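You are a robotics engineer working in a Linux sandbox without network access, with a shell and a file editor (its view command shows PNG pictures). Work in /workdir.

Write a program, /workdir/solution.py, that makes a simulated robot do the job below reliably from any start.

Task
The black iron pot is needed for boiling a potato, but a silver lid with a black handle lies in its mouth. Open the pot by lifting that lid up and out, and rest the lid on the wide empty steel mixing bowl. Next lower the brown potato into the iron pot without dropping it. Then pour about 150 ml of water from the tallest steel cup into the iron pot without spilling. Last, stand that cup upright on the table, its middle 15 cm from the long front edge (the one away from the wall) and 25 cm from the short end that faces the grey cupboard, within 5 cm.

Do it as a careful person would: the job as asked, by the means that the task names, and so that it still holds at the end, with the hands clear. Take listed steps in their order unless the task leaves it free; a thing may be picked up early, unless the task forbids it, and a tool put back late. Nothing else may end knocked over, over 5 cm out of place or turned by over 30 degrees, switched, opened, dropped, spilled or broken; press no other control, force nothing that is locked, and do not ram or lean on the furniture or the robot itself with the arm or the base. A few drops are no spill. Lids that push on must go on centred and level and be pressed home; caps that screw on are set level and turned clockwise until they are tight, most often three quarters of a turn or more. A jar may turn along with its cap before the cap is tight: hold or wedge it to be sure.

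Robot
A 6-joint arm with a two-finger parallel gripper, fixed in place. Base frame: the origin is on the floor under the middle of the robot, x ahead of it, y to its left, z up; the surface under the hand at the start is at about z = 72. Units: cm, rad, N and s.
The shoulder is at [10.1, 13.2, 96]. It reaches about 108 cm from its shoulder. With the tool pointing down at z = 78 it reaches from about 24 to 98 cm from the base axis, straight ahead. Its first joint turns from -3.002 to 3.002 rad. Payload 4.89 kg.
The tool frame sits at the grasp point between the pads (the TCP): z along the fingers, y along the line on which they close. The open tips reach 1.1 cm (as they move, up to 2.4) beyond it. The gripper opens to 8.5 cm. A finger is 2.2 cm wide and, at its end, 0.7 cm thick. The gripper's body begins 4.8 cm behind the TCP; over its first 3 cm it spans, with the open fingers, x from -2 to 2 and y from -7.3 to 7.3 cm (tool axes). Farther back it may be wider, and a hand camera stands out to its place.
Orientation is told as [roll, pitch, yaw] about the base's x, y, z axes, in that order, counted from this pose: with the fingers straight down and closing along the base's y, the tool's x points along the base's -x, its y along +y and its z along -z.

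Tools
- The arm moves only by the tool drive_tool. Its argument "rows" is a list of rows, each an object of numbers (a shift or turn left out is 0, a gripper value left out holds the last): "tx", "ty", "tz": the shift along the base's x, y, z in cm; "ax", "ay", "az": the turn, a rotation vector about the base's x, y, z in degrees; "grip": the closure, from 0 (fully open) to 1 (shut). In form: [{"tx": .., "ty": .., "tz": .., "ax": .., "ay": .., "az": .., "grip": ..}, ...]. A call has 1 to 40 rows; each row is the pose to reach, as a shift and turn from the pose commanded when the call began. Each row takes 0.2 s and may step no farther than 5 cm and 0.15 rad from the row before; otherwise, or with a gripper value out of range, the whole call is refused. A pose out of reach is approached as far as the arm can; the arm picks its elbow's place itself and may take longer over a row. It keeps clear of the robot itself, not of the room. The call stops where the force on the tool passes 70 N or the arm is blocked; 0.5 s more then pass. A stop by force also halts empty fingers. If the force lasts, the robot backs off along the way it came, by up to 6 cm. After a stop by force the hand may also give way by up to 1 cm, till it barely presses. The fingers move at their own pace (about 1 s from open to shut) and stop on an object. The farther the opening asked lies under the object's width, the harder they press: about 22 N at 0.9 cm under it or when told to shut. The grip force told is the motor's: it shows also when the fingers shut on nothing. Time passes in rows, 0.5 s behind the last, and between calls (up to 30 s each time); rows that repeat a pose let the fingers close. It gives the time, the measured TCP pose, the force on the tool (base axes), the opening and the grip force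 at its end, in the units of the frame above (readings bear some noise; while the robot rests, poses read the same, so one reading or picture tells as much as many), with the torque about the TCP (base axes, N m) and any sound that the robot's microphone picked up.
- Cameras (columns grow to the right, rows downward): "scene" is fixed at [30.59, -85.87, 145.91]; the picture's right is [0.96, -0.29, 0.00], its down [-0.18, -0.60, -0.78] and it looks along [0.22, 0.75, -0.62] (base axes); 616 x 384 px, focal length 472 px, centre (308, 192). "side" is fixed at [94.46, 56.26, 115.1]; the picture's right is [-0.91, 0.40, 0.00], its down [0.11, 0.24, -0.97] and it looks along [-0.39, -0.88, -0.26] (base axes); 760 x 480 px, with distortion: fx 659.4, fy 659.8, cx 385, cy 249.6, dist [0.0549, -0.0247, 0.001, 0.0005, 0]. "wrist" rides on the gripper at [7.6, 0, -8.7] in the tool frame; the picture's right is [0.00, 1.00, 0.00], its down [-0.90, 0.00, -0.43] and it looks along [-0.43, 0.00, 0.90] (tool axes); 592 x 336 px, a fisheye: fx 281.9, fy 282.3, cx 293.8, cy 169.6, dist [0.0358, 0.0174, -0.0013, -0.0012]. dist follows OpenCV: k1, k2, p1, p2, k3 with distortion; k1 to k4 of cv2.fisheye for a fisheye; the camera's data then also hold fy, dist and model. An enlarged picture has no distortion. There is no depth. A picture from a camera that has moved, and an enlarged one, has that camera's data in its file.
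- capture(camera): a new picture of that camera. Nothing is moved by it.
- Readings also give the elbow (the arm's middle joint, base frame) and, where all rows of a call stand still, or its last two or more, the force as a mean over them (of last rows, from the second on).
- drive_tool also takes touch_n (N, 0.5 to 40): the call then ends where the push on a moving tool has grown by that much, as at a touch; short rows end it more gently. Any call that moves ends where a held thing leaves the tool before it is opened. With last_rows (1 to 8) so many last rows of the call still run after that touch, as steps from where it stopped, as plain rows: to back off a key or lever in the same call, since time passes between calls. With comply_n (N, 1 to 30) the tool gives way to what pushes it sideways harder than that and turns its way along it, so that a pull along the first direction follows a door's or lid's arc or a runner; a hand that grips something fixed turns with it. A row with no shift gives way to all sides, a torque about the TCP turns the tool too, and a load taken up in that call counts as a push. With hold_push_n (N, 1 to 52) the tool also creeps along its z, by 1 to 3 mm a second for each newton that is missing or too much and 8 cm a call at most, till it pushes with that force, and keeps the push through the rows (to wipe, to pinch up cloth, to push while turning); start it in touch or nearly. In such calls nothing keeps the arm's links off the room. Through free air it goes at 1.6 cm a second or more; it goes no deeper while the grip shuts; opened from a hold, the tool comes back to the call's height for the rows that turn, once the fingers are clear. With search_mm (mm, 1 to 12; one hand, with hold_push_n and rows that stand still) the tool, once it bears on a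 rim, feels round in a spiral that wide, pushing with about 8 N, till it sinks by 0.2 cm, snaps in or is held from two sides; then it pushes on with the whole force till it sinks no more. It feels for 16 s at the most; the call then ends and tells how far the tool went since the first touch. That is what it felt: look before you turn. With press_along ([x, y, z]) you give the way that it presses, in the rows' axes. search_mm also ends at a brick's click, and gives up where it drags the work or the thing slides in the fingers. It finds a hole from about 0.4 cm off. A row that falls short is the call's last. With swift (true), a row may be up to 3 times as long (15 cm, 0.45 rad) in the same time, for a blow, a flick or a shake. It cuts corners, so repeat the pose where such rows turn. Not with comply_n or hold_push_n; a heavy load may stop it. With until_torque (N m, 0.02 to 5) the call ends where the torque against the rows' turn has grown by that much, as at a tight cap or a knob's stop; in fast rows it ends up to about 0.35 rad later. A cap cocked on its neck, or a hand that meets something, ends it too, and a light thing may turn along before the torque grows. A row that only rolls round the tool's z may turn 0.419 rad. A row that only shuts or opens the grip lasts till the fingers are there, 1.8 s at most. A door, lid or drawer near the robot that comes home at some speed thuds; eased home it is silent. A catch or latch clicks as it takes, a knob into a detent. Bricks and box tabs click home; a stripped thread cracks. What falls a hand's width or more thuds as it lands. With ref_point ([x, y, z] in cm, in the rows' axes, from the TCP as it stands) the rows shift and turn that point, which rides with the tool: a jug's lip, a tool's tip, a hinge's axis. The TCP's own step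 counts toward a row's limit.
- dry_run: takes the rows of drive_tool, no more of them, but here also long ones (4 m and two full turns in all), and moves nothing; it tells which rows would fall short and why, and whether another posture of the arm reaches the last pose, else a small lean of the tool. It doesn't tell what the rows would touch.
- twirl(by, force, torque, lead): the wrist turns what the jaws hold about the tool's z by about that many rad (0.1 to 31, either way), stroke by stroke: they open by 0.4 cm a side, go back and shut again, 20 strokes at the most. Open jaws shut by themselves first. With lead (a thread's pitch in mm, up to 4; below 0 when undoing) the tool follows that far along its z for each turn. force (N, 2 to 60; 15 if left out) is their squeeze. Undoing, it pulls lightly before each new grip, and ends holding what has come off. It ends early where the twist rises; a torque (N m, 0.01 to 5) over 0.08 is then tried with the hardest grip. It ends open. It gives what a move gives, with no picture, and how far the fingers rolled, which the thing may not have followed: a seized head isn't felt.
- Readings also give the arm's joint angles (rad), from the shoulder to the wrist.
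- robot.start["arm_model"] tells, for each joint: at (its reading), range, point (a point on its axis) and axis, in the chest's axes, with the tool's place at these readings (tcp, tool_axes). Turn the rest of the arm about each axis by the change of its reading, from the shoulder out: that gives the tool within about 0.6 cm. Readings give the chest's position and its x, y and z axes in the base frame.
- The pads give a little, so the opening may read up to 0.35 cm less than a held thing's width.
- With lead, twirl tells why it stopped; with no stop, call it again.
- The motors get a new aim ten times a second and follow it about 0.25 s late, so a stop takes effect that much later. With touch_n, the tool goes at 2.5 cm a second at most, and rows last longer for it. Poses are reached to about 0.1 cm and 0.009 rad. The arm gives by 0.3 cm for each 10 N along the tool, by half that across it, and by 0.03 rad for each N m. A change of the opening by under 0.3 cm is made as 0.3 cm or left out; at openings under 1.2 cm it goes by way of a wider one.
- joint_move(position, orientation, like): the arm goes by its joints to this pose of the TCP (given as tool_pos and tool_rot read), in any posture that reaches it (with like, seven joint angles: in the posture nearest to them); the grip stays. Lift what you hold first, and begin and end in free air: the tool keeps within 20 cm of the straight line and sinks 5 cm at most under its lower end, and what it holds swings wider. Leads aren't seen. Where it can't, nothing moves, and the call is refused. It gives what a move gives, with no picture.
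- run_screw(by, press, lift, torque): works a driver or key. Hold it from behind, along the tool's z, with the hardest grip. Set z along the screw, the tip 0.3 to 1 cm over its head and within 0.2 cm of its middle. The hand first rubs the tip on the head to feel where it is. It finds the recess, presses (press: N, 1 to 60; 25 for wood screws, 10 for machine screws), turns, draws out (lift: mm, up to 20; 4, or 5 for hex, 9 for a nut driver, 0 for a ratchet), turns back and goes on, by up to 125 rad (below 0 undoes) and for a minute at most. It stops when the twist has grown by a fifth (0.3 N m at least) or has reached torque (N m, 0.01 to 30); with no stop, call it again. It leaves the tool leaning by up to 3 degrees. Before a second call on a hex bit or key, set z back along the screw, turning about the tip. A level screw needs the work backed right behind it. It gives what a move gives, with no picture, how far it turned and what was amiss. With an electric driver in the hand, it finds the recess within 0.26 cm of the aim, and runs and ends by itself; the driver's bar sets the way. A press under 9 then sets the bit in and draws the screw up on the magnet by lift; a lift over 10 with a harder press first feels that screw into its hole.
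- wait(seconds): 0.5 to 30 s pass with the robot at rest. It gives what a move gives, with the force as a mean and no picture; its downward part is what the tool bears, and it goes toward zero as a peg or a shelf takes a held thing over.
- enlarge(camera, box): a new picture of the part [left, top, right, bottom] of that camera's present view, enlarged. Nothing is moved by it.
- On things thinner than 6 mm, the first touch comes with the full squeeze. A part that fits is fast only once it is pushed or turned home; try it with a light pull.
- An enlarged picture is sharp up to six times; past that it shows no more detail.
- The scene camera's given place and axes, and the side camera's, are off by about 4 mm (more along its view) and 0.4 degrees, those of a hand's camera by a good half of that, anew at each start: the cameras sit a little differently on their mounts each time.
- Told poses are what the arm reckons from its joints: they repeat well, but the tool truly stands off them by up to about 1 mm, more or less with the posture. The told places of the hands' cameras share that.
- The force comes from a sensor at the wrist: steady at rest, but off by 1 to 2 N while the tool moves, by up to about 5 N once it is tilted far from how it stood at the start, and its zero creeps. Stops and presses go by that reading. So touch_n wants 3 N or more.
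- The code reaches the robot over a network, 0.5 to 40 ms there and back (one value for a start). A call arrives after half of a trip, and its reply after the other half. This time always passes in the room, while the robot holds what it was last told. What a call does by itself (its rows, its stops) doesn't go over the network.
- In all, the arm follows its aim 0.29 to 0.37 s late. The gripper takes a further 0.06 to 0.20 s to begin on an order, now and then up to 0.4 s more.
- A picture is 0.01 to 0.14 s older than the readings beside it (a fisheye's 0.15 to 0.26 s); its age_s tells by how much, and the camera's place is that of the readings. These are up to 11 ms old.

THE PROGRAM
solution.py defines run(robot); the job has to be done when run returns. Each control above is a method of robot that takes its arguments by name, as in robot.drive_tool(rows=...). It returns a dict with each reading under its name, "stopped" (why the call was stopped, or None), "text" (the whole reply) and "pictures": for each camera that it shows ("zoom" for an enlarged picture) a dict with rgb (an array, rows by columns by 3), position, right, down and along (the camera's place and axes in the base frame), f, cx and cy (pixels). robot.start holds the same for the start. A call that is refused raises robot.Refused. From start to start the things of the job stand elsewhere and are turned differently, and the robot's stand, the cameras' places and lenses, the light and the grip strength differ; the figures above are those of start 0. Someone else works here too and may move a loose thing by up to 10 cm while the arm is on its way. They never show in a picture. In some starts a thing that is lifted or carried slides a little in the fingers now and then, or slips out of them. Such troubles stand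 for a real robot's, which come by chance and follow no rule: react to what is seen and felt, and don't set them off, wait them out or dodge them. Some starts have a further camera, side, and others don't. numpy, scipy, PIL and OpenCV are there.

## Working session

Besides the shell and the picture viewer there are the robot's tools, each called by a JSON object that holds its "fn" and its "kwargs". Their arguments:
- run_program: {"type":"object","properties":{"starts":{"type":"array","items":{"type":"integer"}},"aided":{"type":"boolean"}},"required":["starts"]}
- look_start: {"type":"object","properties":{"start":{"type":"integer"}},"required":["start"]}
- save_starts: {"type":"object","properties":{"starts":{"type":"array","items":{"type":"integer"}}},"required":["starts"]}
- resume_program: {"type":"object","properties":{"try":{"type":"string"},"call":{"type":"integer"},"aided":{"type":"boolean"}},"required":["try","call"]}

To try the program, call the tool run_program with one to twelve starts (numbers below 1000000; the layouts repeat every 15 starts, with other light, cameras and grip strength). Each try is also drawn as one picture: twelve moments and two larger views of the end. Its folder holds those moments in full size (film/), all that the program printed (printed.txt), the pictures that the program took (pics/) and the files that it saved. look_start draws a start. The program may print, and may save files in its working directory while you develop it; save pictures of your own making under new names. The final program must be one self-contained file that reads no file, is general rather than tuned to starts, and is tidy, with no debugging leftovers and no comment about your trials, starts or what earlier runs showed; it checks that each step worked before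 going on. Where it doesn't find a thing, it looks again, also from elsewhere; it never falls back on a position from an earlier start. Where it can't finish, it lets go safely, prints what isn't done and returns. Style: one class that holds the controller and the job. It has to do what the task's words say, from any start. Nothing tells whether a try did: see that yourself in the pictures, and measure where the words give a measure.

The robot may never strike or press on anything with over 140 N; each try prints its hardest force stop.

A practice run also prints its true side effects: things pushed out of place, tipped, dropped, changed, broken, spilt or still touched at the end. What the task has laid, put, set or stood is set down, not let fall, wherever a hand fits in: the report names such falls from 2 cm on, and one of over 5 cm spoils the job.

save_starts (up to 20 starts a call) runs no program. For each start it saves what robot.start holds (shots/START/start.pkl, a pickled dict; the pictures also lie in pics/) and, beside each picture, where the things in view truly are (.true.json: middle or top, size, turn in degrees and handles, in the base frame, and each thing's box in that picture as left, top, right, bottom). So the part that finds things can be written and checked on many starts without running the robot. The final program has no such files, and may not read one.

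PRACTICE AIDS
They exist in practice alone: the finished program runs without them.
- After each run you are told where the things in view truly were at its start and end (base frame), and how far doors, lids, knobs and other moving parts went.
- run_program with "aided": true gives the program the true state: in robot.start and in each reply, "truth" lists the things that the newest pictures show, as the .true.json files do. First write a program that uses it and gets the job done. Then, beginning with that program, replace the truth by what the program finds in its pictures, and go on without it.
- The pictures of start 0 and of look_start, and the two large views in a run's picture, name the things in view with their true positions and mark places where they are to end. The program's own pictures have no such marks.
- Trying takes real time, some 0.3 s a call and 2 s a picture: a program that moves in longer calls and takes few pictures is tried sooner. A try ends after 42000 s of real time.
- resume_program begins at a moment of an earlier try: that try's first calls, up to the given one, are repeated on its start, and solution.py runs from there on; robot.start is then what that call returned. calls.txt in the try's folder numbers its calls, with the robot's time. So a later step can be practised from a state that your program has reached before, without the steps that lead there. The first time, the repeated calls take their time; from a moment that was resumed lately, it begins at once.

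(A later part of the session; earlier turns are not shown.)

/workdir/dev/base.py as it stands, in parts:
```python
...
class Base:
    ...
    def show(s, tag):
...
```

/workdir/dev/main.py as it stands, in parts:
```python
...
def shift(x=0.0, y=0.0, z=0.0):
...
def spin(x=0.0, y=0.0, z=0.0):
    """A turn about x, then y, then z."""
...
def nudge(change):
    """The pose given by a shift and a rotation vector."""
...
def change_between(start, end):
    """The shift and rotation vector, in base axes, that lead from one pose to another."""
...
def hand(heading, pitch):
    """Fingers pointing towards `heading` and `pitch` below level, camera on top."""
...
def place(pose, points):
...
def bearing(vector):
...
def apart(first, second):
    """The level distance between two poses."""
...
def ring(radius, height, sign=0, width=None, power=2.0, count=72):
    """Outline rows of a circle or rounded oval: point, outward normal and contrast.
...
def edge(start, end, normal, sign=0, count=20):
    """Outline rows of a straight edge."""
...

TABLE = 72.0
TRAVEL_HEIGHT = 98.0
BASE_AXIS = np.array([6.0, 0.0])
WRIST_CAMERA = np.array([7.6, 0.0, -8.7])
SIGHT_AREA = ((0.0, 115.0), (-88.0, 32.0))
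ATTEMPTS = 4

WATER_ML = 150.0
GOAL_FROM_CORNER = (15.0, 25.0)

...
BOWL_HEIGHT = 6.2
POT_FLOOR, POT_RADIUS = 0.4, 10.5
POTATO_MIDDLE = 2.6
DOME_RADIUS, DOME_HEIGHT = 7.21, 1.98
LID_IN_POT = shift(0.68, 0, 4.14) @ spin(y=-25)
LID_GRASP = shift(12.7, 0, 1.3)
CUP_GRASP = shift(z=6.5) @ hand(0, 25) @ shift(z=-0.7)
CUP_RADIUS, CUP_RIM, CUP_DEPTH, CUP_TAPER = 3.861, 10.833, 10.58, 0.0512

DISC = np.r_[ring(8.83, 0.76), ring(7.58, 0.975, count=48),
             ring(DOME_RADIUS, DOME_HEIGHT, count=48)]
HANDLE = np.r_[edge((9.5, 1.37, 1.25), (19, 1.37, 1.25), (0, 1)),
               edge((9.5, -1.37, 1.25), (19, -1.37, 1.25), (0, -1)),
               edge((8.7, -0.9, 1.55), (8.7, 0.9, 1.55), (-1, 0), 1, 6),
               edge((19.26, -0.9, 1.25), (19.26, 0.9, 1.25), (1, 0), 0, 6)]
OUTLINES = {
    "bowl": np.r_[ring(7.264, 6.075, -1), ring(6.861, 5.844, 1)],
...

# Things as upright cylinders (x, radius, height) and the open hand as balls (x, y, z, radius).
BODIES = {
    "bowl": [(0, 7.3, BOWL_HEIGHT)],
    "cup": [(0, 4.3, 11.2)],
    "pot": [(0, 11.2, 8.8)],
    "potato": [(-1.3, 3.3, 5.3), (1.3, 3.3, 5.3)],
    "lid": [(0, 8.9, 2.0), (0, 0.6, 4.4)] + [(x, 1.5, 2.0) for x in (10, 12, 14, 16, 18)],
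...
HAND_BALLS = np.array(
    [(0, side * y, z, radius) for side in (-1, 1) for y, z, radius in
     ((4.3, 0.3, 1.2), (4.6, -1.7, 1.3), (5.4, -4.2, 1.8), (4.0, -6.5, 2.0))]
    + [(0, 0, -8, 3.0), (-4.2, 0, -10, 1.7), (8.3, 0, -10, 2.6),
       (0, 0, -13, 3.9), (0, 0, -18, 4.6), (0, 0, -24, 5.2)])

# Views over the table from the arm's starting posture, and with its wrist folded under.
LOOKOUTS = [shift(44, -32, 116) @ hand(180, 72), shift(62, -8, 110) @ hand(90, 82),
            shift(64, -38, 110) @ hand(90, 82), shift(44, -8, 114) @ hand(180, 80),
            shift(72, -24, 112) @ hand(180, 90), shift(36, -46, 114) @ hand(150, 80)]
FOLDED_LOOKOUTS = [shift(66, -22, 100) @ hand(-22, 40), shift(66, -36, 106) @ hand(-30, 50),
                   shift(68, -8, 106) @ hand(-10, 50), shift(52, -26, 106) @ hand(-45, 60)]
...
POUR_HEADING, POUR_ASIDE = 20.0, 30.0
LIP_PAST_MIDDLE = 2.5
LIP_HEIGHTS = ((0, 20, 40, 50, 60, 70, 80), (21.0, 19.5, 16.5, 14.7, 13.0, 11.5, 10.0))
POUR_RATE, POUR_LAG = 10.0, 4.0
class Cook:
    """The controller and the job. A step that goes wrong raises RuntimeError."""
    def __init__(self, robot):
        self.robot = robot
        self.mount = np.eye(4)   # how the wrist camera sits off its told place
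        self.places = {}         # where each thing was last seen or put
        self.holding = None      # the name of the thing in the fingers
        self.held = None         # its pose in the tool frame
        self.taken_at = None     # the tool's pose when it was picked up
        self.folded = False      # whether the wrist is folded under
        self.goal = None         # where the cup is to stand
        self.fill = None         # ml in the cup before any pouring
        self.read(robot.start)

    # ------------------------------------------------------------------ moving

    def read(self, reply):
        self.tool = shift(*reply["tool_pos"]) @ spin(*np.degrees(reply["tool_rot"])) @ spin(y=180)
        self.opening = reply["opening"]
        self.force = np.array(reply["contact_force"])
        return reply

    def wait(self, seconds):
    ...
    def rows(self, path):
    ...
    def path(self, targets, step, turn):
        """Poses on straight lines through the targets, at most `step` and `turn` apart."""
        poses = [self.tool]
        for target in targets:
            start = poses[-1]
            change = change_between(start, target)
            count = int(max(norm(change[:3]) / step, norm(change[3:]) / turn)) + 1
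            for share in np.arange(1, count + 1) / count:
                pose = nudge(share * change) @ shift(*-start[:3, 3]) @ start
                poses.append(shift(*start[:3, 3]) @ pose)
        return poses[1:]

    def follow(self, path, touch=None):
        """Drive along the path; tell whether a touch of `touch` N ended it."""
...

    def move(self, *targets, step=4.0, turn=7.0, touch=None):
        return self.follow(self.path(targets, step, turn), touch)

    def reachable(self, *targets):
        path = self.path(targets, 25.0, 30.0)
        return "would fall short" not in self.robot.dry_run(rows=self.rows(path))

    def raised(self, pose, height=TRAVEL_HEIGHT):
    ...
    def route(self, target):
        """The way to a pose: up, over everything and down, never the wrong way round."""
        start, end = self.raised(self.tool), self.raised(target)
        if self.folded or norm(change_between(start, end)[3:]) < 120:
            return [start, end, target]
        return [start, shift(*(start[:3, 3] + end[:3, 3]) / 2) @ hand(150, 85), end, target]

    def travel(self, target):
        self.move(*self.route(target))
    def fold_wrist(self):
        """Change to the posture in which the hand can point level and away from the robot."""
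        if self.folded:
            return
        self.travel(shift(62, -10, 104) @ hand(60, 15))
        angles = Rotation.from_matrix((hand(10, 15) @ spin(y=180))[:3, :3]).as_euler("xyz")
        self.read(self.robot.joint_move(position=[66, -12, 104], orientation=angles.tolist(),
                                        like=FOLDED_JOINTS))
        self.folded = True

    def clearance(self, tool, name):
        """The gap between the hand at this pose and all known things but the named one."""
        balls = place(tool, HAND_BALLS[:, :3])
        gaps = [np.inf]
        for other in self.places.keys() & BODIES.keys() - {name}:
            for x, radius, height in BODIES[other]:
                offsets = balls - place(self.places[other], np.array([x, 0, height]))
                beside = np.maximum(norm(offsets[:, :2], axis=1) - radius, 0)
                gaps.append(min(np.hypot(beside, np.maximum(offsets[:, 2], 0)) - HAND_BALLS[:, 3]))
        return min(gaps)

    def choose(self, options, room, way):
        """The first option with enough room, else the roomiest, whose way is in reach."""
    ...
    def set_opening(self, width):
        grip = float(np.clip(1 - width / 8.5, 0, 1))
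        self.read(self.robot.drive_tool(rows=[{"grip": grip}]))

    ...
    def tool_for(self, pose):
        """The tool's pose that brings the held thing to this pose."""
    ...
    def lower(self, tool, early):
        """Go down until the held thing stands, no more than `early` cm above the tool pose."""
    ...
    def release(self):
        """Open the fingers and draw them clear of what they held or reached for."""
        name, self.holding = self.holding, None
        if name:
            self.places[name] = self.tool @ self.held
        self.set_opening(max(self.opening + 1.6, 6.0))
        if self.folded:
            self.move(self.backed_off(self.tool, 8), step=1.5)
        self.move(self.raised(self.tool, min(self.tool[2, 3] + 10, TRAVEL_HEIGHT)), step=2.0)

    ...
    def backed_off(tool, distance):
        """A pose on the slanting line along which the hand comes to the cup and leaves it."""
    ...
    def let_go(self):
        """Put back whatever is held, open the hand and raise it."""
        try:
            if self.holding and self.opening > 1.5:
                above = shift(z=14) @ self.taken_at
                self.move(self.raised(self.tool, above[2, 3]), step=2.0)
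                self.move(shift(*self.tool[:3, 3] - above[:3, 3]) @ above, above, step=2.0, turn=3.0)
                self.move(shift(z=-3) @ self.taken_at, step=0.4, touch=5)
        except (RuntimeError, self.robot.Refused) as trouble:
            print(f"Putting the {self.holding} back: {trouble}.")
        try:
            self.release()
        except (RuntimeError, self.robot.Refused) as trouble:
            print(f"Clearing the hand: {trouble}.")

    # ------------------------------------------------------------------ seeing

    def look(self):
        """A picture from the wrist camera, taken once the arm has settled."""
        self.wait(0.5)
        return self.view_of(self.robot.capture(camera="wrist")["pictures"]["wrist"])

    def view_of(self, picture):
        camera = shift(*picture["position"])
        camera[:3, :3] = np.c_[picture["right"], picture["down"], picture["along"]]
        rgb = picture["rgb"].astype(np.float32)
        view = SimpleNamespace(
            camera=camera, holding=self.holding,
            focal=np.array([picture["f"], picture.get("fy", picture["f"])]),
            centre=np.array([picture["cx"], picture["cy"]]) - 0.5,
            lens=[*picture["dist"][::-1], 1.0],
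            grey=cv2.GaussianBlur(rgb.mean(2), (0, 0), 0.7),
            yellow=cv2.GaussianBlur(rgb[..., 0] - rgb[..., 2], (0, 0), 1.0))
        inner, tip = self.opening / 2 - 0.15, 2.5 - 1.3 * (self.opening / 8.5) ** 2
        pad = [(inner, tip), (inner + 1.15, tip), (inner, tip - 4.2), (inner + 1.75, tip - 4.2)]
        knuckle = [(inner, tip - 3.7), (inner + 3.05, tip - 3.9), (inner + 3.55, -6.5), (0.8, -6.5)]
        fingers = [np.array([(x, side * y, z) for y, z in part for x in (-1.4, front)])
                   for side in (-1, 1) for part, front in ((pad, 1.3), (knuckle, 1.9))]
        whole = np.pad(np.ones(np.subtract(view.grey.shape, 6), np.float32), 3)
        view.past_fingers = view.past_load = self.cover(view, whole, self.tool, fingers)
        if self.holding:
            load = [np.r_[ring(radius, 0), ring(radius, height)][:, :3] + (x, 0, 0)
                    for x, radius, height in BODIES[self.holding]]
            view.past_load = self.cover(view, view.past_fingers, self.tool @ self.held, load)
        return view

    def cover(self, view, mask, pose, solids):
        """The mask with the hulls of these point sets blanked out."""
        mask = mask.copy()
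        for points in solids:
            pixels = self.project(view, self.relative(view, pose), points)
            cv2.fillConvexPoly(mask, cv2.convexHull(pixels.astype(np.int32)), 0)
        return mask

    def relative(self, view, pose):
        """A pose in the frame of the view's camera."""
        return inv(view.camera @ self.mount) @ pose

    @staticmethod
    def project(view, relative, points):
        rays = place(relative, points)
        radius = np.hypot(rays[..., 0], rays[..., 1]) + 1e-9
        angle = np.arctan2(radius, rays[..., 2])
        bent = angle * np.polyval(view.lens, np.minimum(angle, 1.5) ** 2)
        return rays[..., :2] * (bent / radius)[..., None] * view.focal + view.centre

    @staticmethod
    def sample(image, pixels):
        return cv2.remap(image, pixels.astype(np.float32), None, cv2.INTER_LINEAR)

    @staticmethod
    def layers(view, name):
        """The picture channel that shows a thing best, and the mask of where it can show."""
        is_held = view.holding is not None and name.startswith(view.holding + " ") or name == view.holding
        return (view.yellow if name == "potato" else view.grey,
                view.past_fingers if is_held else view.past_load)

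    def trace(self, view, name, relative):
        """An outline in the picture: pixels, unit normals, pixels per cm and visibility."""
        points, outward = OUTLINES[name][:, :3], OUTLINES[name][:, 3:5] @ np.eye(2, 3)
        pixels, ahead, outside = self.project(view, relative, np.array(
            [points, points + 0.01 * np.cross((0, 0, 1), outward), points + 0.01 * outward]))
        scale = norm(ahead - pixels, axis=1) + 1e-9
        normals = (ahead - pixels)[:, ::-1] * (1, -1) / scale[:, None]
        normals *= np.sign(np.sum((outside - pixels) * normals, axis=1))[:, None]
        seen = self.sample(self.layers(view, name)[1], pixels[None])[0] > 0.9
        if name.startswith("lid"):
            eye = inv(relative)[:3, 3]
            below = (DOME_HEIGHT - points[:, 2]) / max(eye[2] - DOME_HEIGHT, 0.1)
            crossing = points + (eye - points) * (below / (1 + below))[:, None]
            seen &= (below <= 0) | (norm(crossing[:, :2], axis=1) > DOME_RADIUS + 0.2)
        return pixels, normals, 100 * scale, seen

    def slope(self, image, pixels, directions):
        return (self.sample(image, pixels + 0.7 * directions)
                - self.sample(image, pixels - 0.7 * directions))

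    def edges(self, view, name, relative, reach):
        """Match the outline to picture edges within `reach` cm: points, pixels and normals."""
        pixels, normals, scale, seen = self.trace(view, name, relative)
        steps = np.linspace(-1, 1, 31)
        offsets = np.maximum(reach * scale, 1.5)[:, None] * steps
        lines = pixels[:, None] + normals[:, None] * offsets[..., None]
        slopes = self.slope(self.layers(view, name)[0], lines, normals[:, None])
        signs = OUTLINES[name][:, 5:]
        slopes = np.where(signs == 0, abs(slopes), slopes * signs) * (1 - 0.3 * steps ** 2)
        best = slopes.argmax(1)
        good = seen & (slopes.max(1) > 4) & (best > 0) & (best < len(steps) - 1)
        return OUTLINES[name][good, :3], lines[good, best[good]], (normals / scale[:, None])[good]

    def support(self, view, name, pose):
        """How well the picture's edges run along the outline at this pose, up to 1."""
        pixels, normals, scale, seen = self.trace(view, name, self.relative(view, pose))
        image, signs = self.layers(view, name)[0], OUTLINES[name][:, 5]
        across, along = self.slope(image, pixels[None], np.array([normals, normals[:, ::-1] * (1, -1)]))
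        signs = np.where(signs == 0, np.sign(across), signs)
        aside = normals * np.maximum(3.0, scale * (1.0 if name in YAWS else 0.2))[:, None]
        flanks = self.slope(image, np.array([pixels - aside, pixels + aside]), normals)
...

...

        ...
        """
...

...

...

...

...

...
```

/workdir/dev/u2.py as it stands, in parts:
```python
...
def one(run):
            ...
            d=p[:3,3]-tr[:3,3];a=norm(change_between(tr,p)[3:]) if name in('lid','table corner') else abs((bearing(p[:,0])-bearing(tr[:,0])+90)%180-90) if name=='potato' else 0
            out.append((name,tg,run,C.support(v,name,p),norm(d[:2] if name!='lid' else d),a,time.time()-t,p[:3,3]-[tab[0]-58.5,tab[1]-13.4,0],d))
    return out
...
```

```bash
cd /workdir; python3 - <<'EOF'
s=open('dev/main.py').read()
a=s.index('OUTLINES = {');b=s.index('# Things as upright')
s=s[:a]+'''CORNER = np.r_[edge((0, 1, 0), (0, 45, 0), (-1, 0), -1, 150),
               edge((1, 0, 0), (30, 0, 0), (0, -1), -1, 150)]
MODELS = {
    "bowl": model(np.r_[ring(7.264, 6.075, -1), ring(6.861, 5.844, 1)], least=0.45),
    "cup": model(np.r_[ring(4.289, 11.03, -1), ring(CUP_RADIUS, CUP_RIM, 1)], least=0.42),
    "pot": model(ring(11.16, 8.6, 1, count=144), least=0.35, play=0.6),
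    "potato": model(ring(4.55, 2.7, -1, width=3.3, power=2.4), least=0.6, play=0.8,
                    share=0.9, yaws=range(0, 180, 12)),
    "table corner": model(CORNER, least=0.68, play=0.8, share=0.85, yaws=range(-12, 13)),
    "lid": model(np.r_[DISC, HANDLE], least=0.45),
    "lid disc": model(DISC),
    "lid handle": model(HANDLE, least=0.3),
}

'''+s[b:]
s=s.replace('''TABLE = 72.0
''','''def model(outline, least=0.0, play=0.2, share=0.55, yaws=(0,)):
    """What is known of a thing's looks.

    least: the support that proves it; play: how far its edges may lie off the outline;
    share: how much of the outline has to be in sight; yaws: the turns to try.
    """
    return SimpleNamespace(points=outline[:, :3], normals=outline[:, 3:5] @ np.eye(2, 3),
                           signs=outline[:, 5], least=least, play=play, share=share, yaws=yaws)


TABLE = 72.0
''',1)
a=s.index('    # ------------------------------------------------------------------ seeing')
s=s[:a]+'''    # ------------------------------------------------------------------ seeing

    def look(self):
        """The wrist camera's view from here, taken once the arm has settled."""
        if self.view is None:
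            self.wait(0.5)
            self.view = self.view_of(self.robot.capture(camera="wrist")["pictures"]["wrist"])
        return self.view

    def view_of(self, picture):
        """A picture made ready for matching, with masks for the fingers and what they hold."""
        camera = shift(*picture["position"])
        camera[:3, :3] = np.c_[picture["right"], picture["down"], picture["along"]]
        rgb = picture["rgb"].astype(np.float32)
        view = SimpleNamespace(
            camera=camera, holding=self.holding,
            focal=np.array([picture["f"], picture["fy"]]),
            centre=np.array([picture["cx"], picture["cy"]]) - 0.5,
            lens=[*picture["dist"][::-1], 1.0],
            grey=cv2.GaussianBlur(rgb.mean(2), (0, 0), 0.7),
            yellow=cv2.GaussianBlur(rgb[..., 0] - rgb[..., 2], (0, 0), 1.0))
        inner, tip = self.opening / 2 - 0.15, 2.5 - 1.3 * (self.opening / FULL_OPENING) ** 2
        pad = [(inner, tip), (inner + 1.15, tip), (inner, tip - 4.2), (inner + 1.75, tip - 4.2)]
        link = [(inner, tip - 3.7), (inner + 3.05, tip - 3.9), (inner + 3.55, -6.5), (0.8, -6.5)]
        fingers = [np.array([(x, side * y, z) for y, z in part for x in (-1.4, front)])
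                   for side in (-1, 1) for part, front in ((pad, 1.3), (link, 1.9))]
        whole = np.pad(np.ones(np.subtract(view.grey.shape, 6), np.float32), 3)
        view.past_fingers = view.past_load = self.cover(view, whole, self.tool, fingers)
        if self.holding:
            load = [np.r_[ring(radius, 0), ring(radius, height)][:, :3] + (x, 0, 0)
                    for x, radius, height in BODIES[self.holding]]
            view.past_load = self.cover(view, view.past_fingers, self.tool @ self.held, load)
        return view

    def cover(self, view, mask, pose, solids):
        """The mask with the hulls of these point sets blanked out."""
        mask = mask.copy()
        for points in solids:
            pixels = self.project(view, self.relative(view, pose), points)
            cv2.fillConvexPoly(mask, cv2.convexHull(pixels.astype(np.int32)), 0)
        return mask

    def relative(self, view, pose):
        """A pose in the frame of the view's camera."""
        return inv(view.camera @ self.mount) @ pose

    @staticmethod
    def project(view, relative, points):
        rays = place(relative, points)
        radius = np.hypot(rays[..., 0], rays[..., 1]) + 1e-9
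        angle = np.arctan2(radius, rays[..., 2])
        bent = angle * np.polyval(view.lens, np.minimum(angle, 1.5) ** 2)
        return rays[..., :2] * (bent / radius)[..., None] * view.focal + view.centre

    @staticmethod
    def sample(image, pixels):
        return cv2.remap(image, pixels.astype(np.float32), None, cv2.INTER_LINEAR)

    def slope(self, image, pixels, directions):
        return (self.sample(image, pixels + 0.7 * directions)
                - self.sample(image, pixels - 0.7 * directions))

    @staticmethod
    def layers(view, name):
        """The picture channel that shows a thing best, and the mask of where it can show."""
        return (view.yellow if name == "potato" else view.grey,
                view.past_fingers if name.split()[0] == view.holding else view.past_load)

    def trace(self, view, name, relative):
        """An outline in the picture: pixels, unit normals, pixels per cm and visibility."""
        points, outward = MODELS[name].points, 0.01 * MODELS[name].normals
        pixels, ahead, outside = self.project(view, relative, np.array(
            [points, points + outward[:, [1, 0, 2]] * (-1, 1, 0), points + outward]))
        scale = norm(ahead - pixels, axis=1) + 1e-9
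        normals = (ahead - pixels)[:, ::-1] * (1, -1) / scale[:, None]
        normals *= np.sign(np.sum((outside - pixels) * normals, axis=1))[:, None]
        seen = self.sample(self.layers(view, name)[1], pixels[None])[0] > 0.9
        if name.startswith("lid"):
            eye = inv(relative)[:3, 3]
            under_dome = (DOME_HEIGHT - points[:, 2]) / np.maximum(eye[2] - points[:, 2], 0.1)
            crossing = points + (eye - points) * under_dome[:, None]
            seen &= (under_dome <= 0) | (norm(crossing[:, :2], axis=1) > DOME_RADIUS + 0.2)
        return pixels, normals, 100 * scale, seen

    def edges(self, view, name, relative, reach):
        """Match the outline to picture edges within `reach` cm: points, pixels and normals."""
        pixels, normals, scale, seen = self.trace(view, name, relative)
        steps = np.linspace(-1, 1, 31)
        offsets = np.maximum(reach * scale, 1.5)[:, None] * steps
        lines = pixels[:, None] + normals[:, None] * offsets[..., None]
        slopes = self.slope(self.layers(view, name)[0], lines, normals[:, None])
        signs = MODELS[name].signs[:, None]
        slopes = np.where(signs == 0, abs(slopes), slopes * signs) * (1 - 0.3 * steps ** 2)
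        best = slopes.argmax(1)
        good = seen & (slopes.max(1) > 4) & (best > 0) & (best < len(steps) - 1)
        return MODELS[name].points[good], lines[good, best[good]], (normals / scale[:, None])[good]

    def support(self, view, name, pose):
        """The share of the outline, at this pose, along which the picture shows a sharp edge."""
        thing, image = MODELS[name], self.layers(view, name)[0]
        pixels, normals, scale, seen = self.trace(view, name, self.relative(view, pose))
        across, along = self.slope(image, pixels, np.array([normals, normals[:, ::-1] * (1, -1)]))
        signs = np.where(thing.signs == 0, np.sign(across), thing.signs)
        aside = normals * np.maximum(3.0, 1.2 * thing.play * scale)[:, None]
        flanks = self.slope(image, np.array([pixels - aside, pixels + aside]), normals)
        crest = np.maximum(signs * across - np.maximum(signs * flanks, 0).max(0), 0)
        scores = crest ** 2 / (crest ** 2 + 8 * along ** 2 + 6)
        return scores[seen].sum() / max(seen.sum(), thing.share * len(seen))

    def fit(self, views, name, pose, slack, reaches, mount_slack=0.0):
        """Refine a pose, and the camera's mount if it is given slack, on the views' edges.

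        A slack is the expected error along or about an axis of the frame; 0 keeps it fixed.
        """
        slack = np.r_[slack, np.full(6, mount_slack)]
        free = np.flatnonzero(slack)
        prior = 1 / slack[free] ** 2
        starts = [self.relative(view, pose) for view in views]

        def relatives(change):
            before, after = inv(nudge(change[6:])), nudge(change[:6])
            return [before @ start @ after for start in starts]

        def errors(change, matches):
            return np.concatenate([
                np.sum((self.project(view, relative, points) - pixels) * normals, axis=1)
                for view, relative, (points, pixels, normals)
                in zip(views, relatives(change), matches)])

        change = np.zeros(12)
        for reach in reaches:
            matches = [self.edges(view, name, relative, reach)
                       for view, relative in zip(views, relatives(change))]
            error = errors(change, matches)
            rates = np.array([(errors(change + 1e-3 * unit, matches) - error) / 1e-3
                              for unit in np.eye(12)[free]])
            step = np.zeros(len(free))
            for _ in range(5):
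                weighted = rates * 0.1 / ((reach / 4) ** 2 + (error + step @ rates) ** 2)
                step = -np.linalg.solve(weighted @ rates.T + np.diag(prior),
                                        weighted @ error + prior * change[free])
            change[free] += step
        self.mount = self.mount @ nudge(change[6:])
        return pose @ nudge(change[:6])

    def candidates(self, view, name, level=TABLE, count=4):
        """The likeliest poses of a thing that stands at this level, anywhere in the view."""
        thing = MODELS[name]
        cell = 0.15 if thing.play < 0.5 else 0.25
        xs, ys = np.meshgrid(*(np.arange(low - 12, high + 12, cell) for low, high in WORK_AREA))
        plane = np.stack([xs, ys, np.full_like(xs, thing.points[:, 2].mean())], axis=-1)
        pixels = self.project(view, self.relative(view, shift(z=level)), plane)
        image, seen = (self.sample(layer, pixels) for layer in self.layers(view, name))
        slopes = (cv2.Sobel(image, -1, 1, 0) + 1j * cv2.Sobel(image, -1, 0, 1)) / 8
        slopes *= seen / np.sqrt(abs(slopes) ** 2 + 9)
        fields = np.float32([seen, slopes.real, slopes.imag, (slopes**2).real, (slopes**2).imag])
        maps = []
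        for yaw in thing.yaws:
            visible, *parts = (cv2.filter2D(field, -1, kernel, borderType=cv2.BORDER_CONSTANT)
                               for field, kernel in zip(fields, self.kernels(thing, yaw, cell))
                               if kernel.any())
            maps.append(sum(parts) / np.maximum(visible, thing.share))
        scores, turns, poses = np.max(maps, axis=0), np.argmax(maps, axis=0), []
        for values, (low, high) in zip((xs, ys), WORK_AREA):
            scores[(values < low) | (values > high)] = -1
        for _ in range(count):
            peak = np.unravel_index(scores.argmax(), scores.shape)
            poses.append(shift(xs[peak], ys[peak], level) @ spin(z=thing.yaws[turns[peak]]))
            scores[np.hypot(xs - xs[peak], ys - ys[peak]) < 3] = -1
        return poses

    @staticmethod
    def kernels(thing, yaw, cell):
        """A turned outline drawn on a grid: its weight, signed and unsigned edge directions."""
        cells = np.rint(place(spin(z=yaw), thing.points)[:, 1::-1] / cell).astype(int)
        normals = place(spin(z=yaw), thing.normals) @ (1, 1j, 0)
        signed, unsigned = normals * thing.signs, normals ** 2 * (thing.signs == 0)
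        half = abs(cells).max() + 4
        grid = np.zeros((2 * half + 1, 2 * half + 1, 5), np.float32)
        np.add.at(grid, tuple(cells.T + half),
                  np.c_[abs(normals), signed.real, signed.imag, unsigned.real, unsigned.imag])
        return cv2.GaussianBlur(grid / len(cells), (0, 0), 0.7).transpose(2, 0, 1)

    def best(self, view, name, poses):
        return max(poses, key=lambda pose: self.support(view, name, pose))

    def proven(self, view, name, pose):
        return self.support(view, name, pose) >= MODELS[name].least

    def match_standing(self, view, name):
        thing = MODELS[name]
        slack = (1, 1, 0, 0, 0, 10 if len(thing.yaws) > 1 else 0)
        reaches = thing.play * np.array([1.5, 1.0, 0.6])
        return self.best(view, name, [self.fit([view], name, pose, slack, reaches)
                                      for pose in self.candidates(view, name)])

    def match_lid(self, view):
        """The lid as it was last seen, aslant in the pot, or flat on the bowl or the table."""
        seeds = [self.places["lid"]] if "lid" in self.places else []
        seeds += [self.places["pot"] @ spin(z=yaw) @ LID_IN_POT for yaw in range(0, 360, 20)]
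        for level in (TABLE, TABLE + BOWL_HEIGHT):
            seeds += self.candidates(view, "lid disc", level, 2)
        disc = self.best(view, "lid disc", [
            self.fit([view], "lid disc", seed, (1, 1, 1, 6, 6, 0), (0.8, 0.5, 0.3, 0.2, 0.12))
            for seed in seeds])
        turned = sorted((disc @ spin(z=yaw) for yaw in np.arange(0, 360, 0.5)),
                        key=lambda pose: -self.support(view, "lid handle", pose))
        return self.best(view, "lid handle", [
            self.fit([view], "lid", pose, (0.3, 0.3, 0.3, 2, 2, 3), (0.3, 0.2, 0.12))
            for pose in turned[:6]])

    def spot(self, name):
        """Note where the view from here shows a thing; tell whether it does."""
        view = self.look()
        pose = self.match_lid(view) if name == "lid" else self.match_standing(view, name)
        parts = ("lid", "lid handle") if name == "lid" else (name,)
        found = all(self.proven(view, part, pose) for part in parts)
        if found:
            self.places[name] = pose
        return found

    def find(self, name, *first):
        """Look for a thing from the given poses and then, if the hand is empty, all round."""
        others = [] if self.holding else self.lookouts
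        for lookout in [*first, *others]:
            way = [lookout] if self.holding else self.route(lookout)
            if self.reachable(*way):
                self.move(*way)
                if self.spot(name):
                    return self.places[name]
        raise RuntimeError(f"the {name} is nowhere to be seen")

    def close_in(self, name, hover):
        """Go to the pose that `hover` gives for a thing until a look from there agrees."""
        for _ in range(ATTEMPTS):
            expected = self.places[name]
            self.travel(hover())
            if not self.spot(name):
                break
            if norm(self.places[name][:3, 3] - expected[:3, 3]) < 1.0:
                return
        raise RuntimeError(f"the {name} is not where it was")

    def overhead(self, name, heading, height):
        """The tool pose with the camera looking straight down on a thing."""
        camera = shift(*self.places[name][:2, 3], TABLE + height)
        return camera @ hand(heading, 90 - CAMERA_TILT) @ shift(*-CAMERA_PLACE)

    def track(self):
        """Measure how the held lid or cup sits in the fingers now."""
        view, name = self.look(), self.holding
        slack = (0.6, 0.2, 0.6, 1, 6, 1 if name == "lid" else 0)
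        pose = self.best(view, name, [
            self.fit([view], name, self.tool @ shift(x, 0, z) @ spin(y=angle) @ self.held,
                     slack, (0.5, 0.3, 0.2, 0.12, 0.08))
            for x, z, angle in product((0, -0.8, -1.6), (0, 0.8, -0.6), (0, -8, 8, -16, 16))])
        if not self.proven(view, name, pose):
            raise RuntimeError(f"the {name} does not sit properly in the fingers")
        self.held = inv(self.tool) @ pose

    def calibrate(self):
        """Find how the wrist camera truly sits, from views of the bowl's rim all round."""
        views, sightings = [], []
        for heading, height in ((80, 33), (170, 33), (260, 33), (260, 50)):
            self.travel(self.overhead("bowl", heading, height))
            if not self.spot("bowl"):
                raise RuntimeError("the bowl is not where it was")
            views.append(self.look())
            sightings.append(self.places["bowl"][:3, 3])
        bowl = self.fit(views, "bowl", shift(*np.mean(sightings, axis=0)), (2, 2, 0, 0, 0, 0),
                        (1.2, 0.9, 0.6, 0.4, 0.25, 0.15, 0.12), mount_slack=0.3)
        if np.ptp(sightings, axis=0).max() > 2.5 or not all(
                self.proven(view, "bowl", bowl) for view in views):
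            self.mount = np.eye(4)
            raise RuntimeError("the views of the bowl disagree")
        self.places["bowl"] = bowl

    # ------------------------------------------------------------------- water

    @staticmethod
    def volume(depth=0.0, tilt=0.0):
        """The ml in the cup when it is filled to `depth` under its rim, or brimful at a tilt."""
        depths, thickness = np.linspace(depth, CUP_DEPTH, 200, retstep=True)
        radii = CUP_RADIUS - CUP_TAPER * depths
        chords = np.clip((CUP_RADIUS - depths / np.tan(np.radians(tilt) + 1e-9)) / radii, -1, 1)
        areas = radii ** 2 * (np.arccos(chords) - chords * np.sqrt(1 - chords ** 2))
        return thickness * (areas[1:] + areas[:-1]).sum() / 2

    def tilt_for(self, millilitres):
        """The tilt at which the cup holds just this much."""
        tilts = np.arange(90, 0, -1)
        return np.interp(millilitres, [self.volume(tilt=tilt) for tilt in tilts], tilts)

    def water_in_cup(self):
        """The ml in the held cup, from the water line on its far wall."""
        view = self.look()
        depths, angles = np.meshgrid(np.arange(0.8, CUP_DEPTH, 0.04),
                                     np.radians(np.arange(-55, 56, 5)))
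        radii = CUP_RADIUS - CUP_TAPER * depths
        wall = np.stack([radii * np.cos(angles), radii * np.sin(angles), CUP_RIM - depths], axis=-1)
        pixels = self.project(view, self.relative(view, self.tool @ self.held), wall)
        shade = np.log(self.sample(view.grey, pixels) + 4)
        rise = np.median(shade[:, 10:] - shade[:, :-10], axis=0)
        if rise.max() < 0.15:
            raise RuntimeError("no water line is to be seen in the cup")
        return self.volume(depth=depths[0, rise.argmax() + 5])

    def tipped(self, tilt):
        """The tool pose that holds the cup over the pot at this tilt, its lip low."""
        lip = (self.places["pot"] @ spin(z=POUR_HEADING + POUR_ASIDE)
               @ shift(LIP_PAST_MIDDLE, 0, np.interp(tilt, *LIP_HEIGHTS)))
        return self.tool_for(lip @ spin(y=tilt) @ shift(-CUP_RADIUS, 0, -CUP_RIM)
                             @ spin(z=-POUR_ASIDE))

    def pour(self, present, wanted):
        """Tip the cup in one even sweep until `wanted` of the `present` ml are left in it."""
        first, last = self.tilt_for(present) - 6, self.tilt_for(wanted) + POUR_LAG
        sweep = np.linspace(first, last, int((last - first) / (POUR_RATE * ROW_TIME)) + 2)
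        back = np.arange(last - 5, 0, -5)
        self.follow([self.tipped(tilt) for tilt in np.arange(0, first, 3)])
        self.follow([self.tipped(tilt) for tilt in np.r_[sweep, last, back, 0]])
        self.wait(2.0)

    # ----------------------------------------------------------------- the job

    def survey(self):
        self.set_opening(FULL_OPENING)
        self.find("bowl")
        self.calibrate()
        self.goal = self.find("table corner") @ shift(*GOAL_FROM_CORNER)
        self.find("potato", self.tool)

    def lid_on_bowl(self):
        lid = self.places["lid"]
        return (apart(lid, self.places["bowl"]) < 2.0 and lid[2, 2] > np.cos(np.radians(7))
                and abs(lid[2, 3] - TABLE - BOWL_HEIGHT) < 1.0)

    def take_lid(self):
        """Grasp the lid along its handle, lift it clear and level it."""
        def grasp(pitch):
            pose = self.places["lid"] @ LID_GRASP @ hand(180, pitch) @ shift(z=-1)
            return self.raised(pose, TABLE + 2.4)

        def hover(pitch):
            return shift(*6 * self.places["lid"][:3, 2]) @ grasp(pitch)

        pitch = self.choose((24, 45, 65), lambda pitch: self.clearance(grasp(pitch), "lid"),
                            lambda pitch: [*self.route(hover(pitch)), grasp(pitch)])
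        self.set_opening(6.0)
        self.close_in("lid", lambda: hover(pitch))
        if self.move(hover(pitch), grasp(pitch), step=0.5, touch=5):
            raise RuntimeError("the fingers met something on the way to the handle")
        self.grasp("lid", 2.2, 3.4)
        self.move(shift(z=13) @ self.tool, step=1.5)
        lid = self.tool @ self.held
        self.move(self.tool_for(shift(*lid[:2, 3], TABLE + 20) @ spin(z=bearing(lid[:, 0]))))
        self.track()

    def move_lid(self):
        """Lift the lid out of the pot and rest it on the bowl."""
        def rest(heading):
            return self.places["bowl"] @ shift(z=BOWL_HEIGHT) @ spin(z=heading + 180)

        def room(heading):
            handle = [rest(heading) @ shift(x) for x in (12, 15.5, 19)]
            gap = min(apart(part, spot) for part in handle
                      for spot in (self.places["potato"], self.goal))
            return min(gap - 8.5, self.clearance(self.tool_for(rest(heading)), "lid"))

        def above(heading, ahead, left, up):
            return self.tool_for(rest(heading) @ shift(-ahead, -left, up))

        self.find("pot", *self.lookouts[1:2])
        self.find("lid", self.overhead("pot", 90, 42))
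        if self.lid_on_bowl():
            return
        self.take_lid()
        heading = self.choose((52, 45, 60, 70, 90, 120, 150), room,
                              lambda heading: [above(heading, 0, 0, 14), above(heading, 0, 0, -1)])
        self.find("bowl", *(above(heading, *offset) for offset in
                            ((0, 17, 14), (-4, 26, 18), (6, 12, 18), (-6, -16, 22))))
        self.move(above(heading, 0, 0, 12), above(heading, 0, 0, 5))
        self.track()
        self.lower(above(heading, 0, 0, 0), early=1.2)
        self.release()
        self.find("lid", self.overhead("lid", 90, 42))
        if not self.lid_on_bowl():
            raise RuntimeError("the lid does not lie level on the bowl")

    def potato_in_pot(self):
        return apart(self.places["potato"], self.places["pot"]) < POT_RADIUS - 2

    def take_potato(self):
        """Grasp the potato from above, across its width, and lift it."""
        def grasp(twist):
            potato = self.places["potato"]
            heading = (bearing(potato[:, 0]) - least) % 180 + least + twist
            return shift(*potato[:2, 3], TABLE + POTATO_MIDDLE) @ hand(heading, 90)

        least = (bearing(self.places["potato"][:, 0]) - 50) % 180 - 40
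        self.set_opening(FULL_OPENING)
        self.close_in("potato", lambda: shift(z=20) @ grasp(0))
        twist = self.choose((0, -12, 12), lambda twist: self.clearance(grasp(twist), "potato"),
                            lambda twist: [grasp(twist)])
        self.close_in("potato", lambda: shift(z=10) @ grasp(twist))
        self.move(shift(z=7) @ grasp(twist), step=1.5)
        if self.move(grasp(twist), step=0.5, touch=6):
            raise RuntimeError("the fingers met something on the way to the potato")
        self.grasp("potato", 4.8, 7.8)
        self.move(shift(z=17) @ self.tool, step=1.5)

    def load_potato(self):
        """Lower the potato into the pot, crosswise and short of where the water will fall."""
        def over_pot(height, ahead=0.0, left=1.2):
            return (self.places["pot"] @ spin(z=POUR_HEADING + POUR_ASIDE + 90)
                    @ shift(ahead, left, height) @ hand(0, 90))

        self.find("potato")
        if self.potato_in_pot():
            return
        self.take_potato()
        self.find("pot", over_pot(21, -4), over_pot(30, -8), over_pot(32, 0, 12))
        self.move(over_pot(self.tool[2, 3] - TABLE))
        self.lower(over_pot(POT_FLOOR + POTATO_MIDDLE), early=2.5)
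        self.release()
        self.find("potato", self.overhead("pot", 140, 40))
        self.find("pot", self.tool)
        if not self.potato_in_pot():
            raise RuntimeError("the potato is not in the pot")

    def take_cup(self):
        """Grasp the cup from the side, read how much it holds and lift it."""
        def cup(heading):
            return shift(*self.places["cup"][:3, 3]) @ spin(z=heading)

        def grasp(heading, back=0.0):
            return self.backed_off(cup(heading) @ CUP_GRASP, back)

        self.fold_wrist()
        self.set_opening(FULL_OPENING)
        ahead = bearing(self.find("cup")[:2, 3] - BASE_AXIS)
        heading = self.choose(
            ahead + np.array([0, -10, 10, -20, -35]),
            lambda heading: min(self.clearance(grasp(heading, back), "cup") for back in (0, 8)),
            lambda heading: [*self.route(grasp(heading, 8)), grasp(heading)])
        self.close_in("cup", lambda: shift(z=11) @ grasp(heading, 3) @ spin(y=-10))
        self.move(shift(z=10) @ grasp(heading, 8), grasp(heading, 8))
        self.close_in("cup", lambda: grasp(heading, 8))
        self.move(grasp(heading, 7), step=1.0)
        if self.move(grasp(heading), step=0.5, touch=4):
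            raise RuntimeError("the fingers met something on the way to the cup")
        self.places["cup"] = cup(heading)
        self.grasp("cup", 6.8, 8.3)
        self.track()
        self.water = self.water_in_cup()
        self.fill = self.fill or self.water
        self.move(shift(z=CUP_LIFT) @ self.tool, step=1.5)

    def add_water(self):
        """Pour from the cup into the pot until its level has sunk by the amount asked."""
        def beside_pot(heading, back, right, up):
            return self.tool_for(self.places["pot"] @ spin(z=heading) @ shift(-back, -right, up))

        self.take_cup()
        self.find("pot", beside_pot(0, 14, 24, 16), beside_pot(-15, 10, 22, 20),
                  beside_pot(10, 8, 32, 22), beside_pot(-10, 10, -22, 22))
        self.move(self.raised(self.tipped(0), self.tool[2, 3]), self.tipped(0))
        wanted = self.fill - WATER_ML
        for extra in (0, 10, 20):
            self.track()
            if self.water < wanted + WATER_TOLERANCE:
                break
            self.pour(self.water, wanted - extra)
            self.track()
            self.move(self.tipped(0))
            self.water = self.water_in_cup()
        print(f"Poured about {self.fill - self.water:.0f} ml of the cup's {self.fill:.0f} ml.")

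    def stand_cup(self):
        """Stand the cup on its spot, or as near as the lid leaves room for the fingers."""
        def stand(option, up=0.0):
            x, y, heading = option
            return self.tool_for(self.goal @ shift(x, y, up) @ spin(z=heading))

        if not self.holding:
            self.take_cup()
        spots = [spot for spot in product(np.arange(-3, 3.1, 0.5), repeat=2) if norm(spot) <= 3]
        option = self.choose(
            [(*spot, heading) for spot in sorted(spots, key=norm) for heading in (-85, -70)],
            lambda option: self.clearance(stand(option), "cup"),
            lambda option: [stand(option, CUP_LIFT), stand(option, -1)])
        self.move(self.raised(self.tool, stand(option, CUP_LIFT)[2, 3]), stand(option, CUP_LIFT))
        self.track()
        self.move(stand(option, CUP_LIFT - 1))
        self.lower(stand(option), early=1.2)
        self.release()
        if apart(self.find("cup", self.tool), self.goal) > 4.2:
            raise RuntimeError("the cup does not stand on its spot")
        self.move(self.raised(self.tool))

    def attempt(self, step):
        """Try a step, after any trouble anew with an empty hand; tell whether it worked."""
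        for _ in range(ATTEMPTS):
            try:
                step()
                return True
            except (RuntimeError, self.robot.Refused) as trouble:
                print(f"Trouble: {trouble}.")
                self.let_go()
                self.lookouts = self.lookouts[1:] + self.lookouts[:1]
        return False

    def run(self):
        steps = [("finding the things", self.survey),
                 ("resting the lid on the bowl", self.move_lid),
                 ("lowering the potato into the pot", self.load_potato),
                 ("pouring the water", self.add_water),
                 ("standing the cup on its spot", self.stand_cup)]
        for index, (_, step) in enumerate(steps):
            if not self.attempt(step):
                print("Not done: " + ", ".join(name for name, _ in steps[index:]) + ".")
                return
        print("The job is done.")


def run(robot):
    Cook(robot).run()
'''
s=s.replace('''WRIST_CAMERA = np.array([7.6, 0.0, -8.7])
SIGHT_AREA = ((0.0, 115.0), (-88.0, 32.0))
''','''CAMERA_PLACE, CAMERA_TILT = np.array([7.6, 0.0, -8.7]), 25.5
FULL_OPENING = 8.5
ROW_TIME = 0.2
WORK_AREA = ((10.0, 104.0), (-76.0, 20.0))
''')
s=s.replace('WATER_ML = 150.0\n','WATER_ML, WATER_TOLERANCE = 150.0, 20.0\n')
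s=s.replace('CUP_RADIUS, CUP_RIM, CUP_DEPTH, CUP_TAPER','CUP_LIFT = 14.0\nCUP_RADIUS, CUP_RIM, CUP_DEPTH, CUP_TAPER')
s=s.replace('''        self.fill = None         # ml in the cup before any pouring
''','''        self.fill = None         # ml in the cup before any pouring
        self.water = None        # ml in the cup now
        self.lookouts = LOOKOUTS
''')
s=s.replace('''        self.force = np.array(reply["contact_force"])
''','''        self.view = None
''')
s=s.replace('''    def move(self, *targets, step=4.0, turn=7.0, touch=None):
        return self.follow(self.path(targets, step, turn), touch)
''','''    def move(self, *targets, step=None, touch=None):
        """Go through the targets, more gently with something in the hand."""
        usual, turn = (2.0, 3.0) if self.holding else (4.0, 7.0)
        return self.follow(self.path(targets, step or usual, turn), touch)
''')
s=s.replace('''            count = int(max(norm(change[:3]) / step, norm(change[3:]) / turn)) + 1
''','''            count = int(max(norm(change[:3]) / step, norm(change[3:]) / turn) + 0.99)
''')
s=s.replace('''        path = self.path(targets, 25.0, 30.0)
        return "would fall short" not in self.robot.dry_run(rows=self.rows(path))
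''','''        path = self.path(targets, 15.0, 20.0)
        return not path or "would fall short" not in self.robot.dry_run(rows=self.rows(path))
''')
s=s.replace('''        start, end = self.raised(self.tool), self.raised(target)
        if self.folded or norm(change_between(start, end)[3:]) < 120:
''','''        start, end = self.raised(self.tool), self.raised(target)
        turn = norm(change_between(start, end)[3:])
        if apart(start, end) < 3 and turn < 20:
            return [target]
        if self.folded or turn < 120:
''')
s=s.replace('''        self.folded = True
''','''        self.folded, self.lookouts = True, FOLDED_LOOKOUTS
''')
s=s.replace('1 - width / 8.5','1 - width / FULL_OPENING').replace('self.opening + 1.6','self.opening + 1.2')
s=s.replace('''above, above, step=2.0, turn=3.0)''','''above, above)''')
s=s.replace('''        balls = place(tool, HAND_BALLS[:, :3])
        gaps = [np.inf]
''','''        balls = np.r_[HAND_BALLS, CUP_BALLS] if name == "cup" else HAND_BALLS
        gaps = [np.inf]
''').replace('offsets = balls - place(','offsets = place(tool, balls[:, :3]) - place(').replace('- HAND_BALLS[:, 3]))','- balls[:, 3]))')
s=s.replace('''
# Views over the table''','''CUP_BALLS = np.array([(0, 0, 0.7, 4.2), (-3.6, 0, 2.4, 4.0)])

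# Views over the table''')
open('dev/main.py','w').write(s)
EOF
sed -i 's/p=C.fit(V,.bowl.,p,(2,2,0,0,0,0),(1.2,.9,.6,.4,.25,.15,.12),(.3,.3,.3,.3,.3,.3))/p=C.fit(V,"bowl",p,(2,2,0,0,0,0),(1.2,.9,.6,.4,.25,.15,.12),.3)/' dev/off.py
sed -i "s/out.append((name,tg,run,C.support(v,name,p),/out.append((name,tg,run,C.support(v,'lid handle' if name=='lid' else name,p),/" dev/u2.py
python3 dev/u2.py new pot potato 'table corner' lid
```

```text
('pot', 'V1') ok 5 sup 0.27/0.36 err 0.18/0.45 ang 0.0 t 0.1 bias [0.17 0.11 0.  ] | FALSE 2 max 0.20 at [ 13.8  -17.01  72.  ] 0_start8 ang 0
('pot', 'V2') ok 7 sup 0.27/0.44 err 0.67/0.76 ang 0.0 t 0.1 bias [-0.41 -0.26  0.  ]
('pot', 'V3')  | FALSE 7 max 0.20 at [ 88.08 -15.58  72.  ] 0_start0 ang 0
('pot', 'V4') ok 7 sup 0.58/0.61 err 0.10/0.15 ang 0.0 t 0.1 bias [0.01 0.01 0.  ]
('pot', 'L2') ok 7 sup 0.59/0.66 err 0.08/0.11 ang 0.0 t 0.1 bias [ 0.01 -0.02  0.  ]
('pot', 'P0') ok 7 sup 0.56/0.69 err 0.16/0.29 ang 0.0 t 0.1 bias [0.11 0.13 0.  ]
('pot', 'P5') ok 7 sup 0.57/0.63 err 0.30/0.34 ang 0.0 t 0.1 bias [-0.1  -0.28  0.  ]
('pot', 'P6') ok 7 sup 0.57/0.63 err 0.08/0.11 ang 0.0 t 0.1 bias [-0.01 -0.04  0.  ]
('pot', 'C0') ok 3 sup 0.23/0.52 err 0.18/1.21 ang 0.0 t 0.1 bias [-0.21 -0.23  0.  ] | FALSE 4 max 0.23 at [ 51.44 -78.34  72.  ] _start12 ang 0
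('pot', 'C6')  | FALSE 7 max 0.22 at [ 72.24 -37.13  72.  ] _start10 ang 0
('potato', 'V1') ok 7 sup 0.70/0.88 err 0.24/0.33 ang 15.6 t 0.6 bias [-0.07 -0.15  0.  ]
('potato', 'V2')  | FALSE 7 max 0.45 at [ 89.02 -42.42  72.  ] 0_start6 ang 76
('potato', 'V3') ok 4 sup 0.78/0.85 err 0.23/0.33 ang 10.3 t 0.7 bias [ 0.08 -0.11  0.  ] | FALSE 3 max 0.40 at [ 87.51 -53.61  72.  ] 0_start8 ang 55
('potato', 'V4') ok 5 sup 0.45/0.74 err 0.29/0.74 ang 12.2 t 0.7 bias [-0.05 -0.12  0.  ] | FALSE 2 max 0.46 at [74.67  7.44 72.  ] 0_start2 ang 29
('potato', 'P0') ok 7 sup 0.76/0.88 err 0.23/0.29 ang 14.6 t 0.7 bias [-0.05 -0.13  0.  ]
('potato', 'P1') ok 7 sup 0.88/0.91 err 0.22/0.31 ang 8.2 t 0.7 bias [-0.03 -0.1   0.  ]
('potato', 'P2') ok 7 sup 0.68/0.79 err 0.23/0.81 ang 7.6 t 0.7 bias [ 0.04 -0.28  0.  ]
('potato', 'P6') ok 7 sup 0.85/0.88 err 0.16/0.43 ang 7.8 t 0.6 bias [-0.04 -0.13 -0.4 ]
('table corner', 'V1') ok 7 sup 0.86/0.87 err 0.62/0.68 ang 0.3 t 1.5 bias [-0.26 -0.53  0.  ]
('table corner', 'V3') ok 6 sup 0.70/0.77 err 0.65/0.82 ang 0.2 t 1.4 bias [-0.29 -0.55  0.  ] | FALSE 1 max 0.59 at [ 55.97 -61.25  72.  ] 0_start2 ang 0
('table corner', 'V4') ok 2 sup 0.40/0.44 err 0.93/1.01 ang 0.5 t 1.4 bias [-0.24 -0.82  0.  ] | FALSE 5 max 0.52 at [ 23.18 -29.71  72.  ] _start10 ang 0
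('table corner', 'P0') ok 7 sup 0.55/0.78 err 0.59/1.34 ang 0.3 t 1.6 bias [-0.02 -0.52  0.  ]
('lid', 'V1')  | FALSE 7 max 0.29 at [ 56.29 -34.62  71.47] 0_start6 ang 26
('lid', 'V2') ok 7 sup 0.44/0.50 err 0.15/0.22 ang 1.0 t 0.7 bias [-0.02 -0.08 -0.03]
('lid', 'V4') ok 7 sup 0.58/0.67 err 0.18/0.28 ang 1.6 t 0.7 bias [-0.04 -0.08  0.09]
('lid', 'L1') ok 7 sup 0.64/0.70 err 0.12/0.18 ang 0.9 t 0.7 bias [-0.01 -0.08 -0.03]
('lid', 'L2') ok 7 sup 0.70/0.79 err 0.10/0.13 ang 0.5 t 0.7 bias [-0.   -0.07 -0.01]
('lid', 'L3') ok 7 sup 0.74/0.83 err 0.08/0.11 ang 0.6 t 0.6 bias [-0.   -0.05 -0.03]
('lid', 'L9') ok 7 sup 0.72/0.83 err 0.10/0.15 ang 0.7 t 0.6 bias [0.01 0.   0.02]
('lid', 'P0') ok 7 sup 0.69/0.73 err 0.14/0.23 ang 1.2 t 0.7 bias [ 0.   -0.03 -0.  ]
('lid', 'P6') ok 2 sup 0.33/0.54 err 0.40/0.52 ang 2.8 t 1.2 bias [-0.11  0.18  0.27] | FALSE 5 max 0.27 at [ 58.7  -35.86  78.37] _start14 ang 123
```

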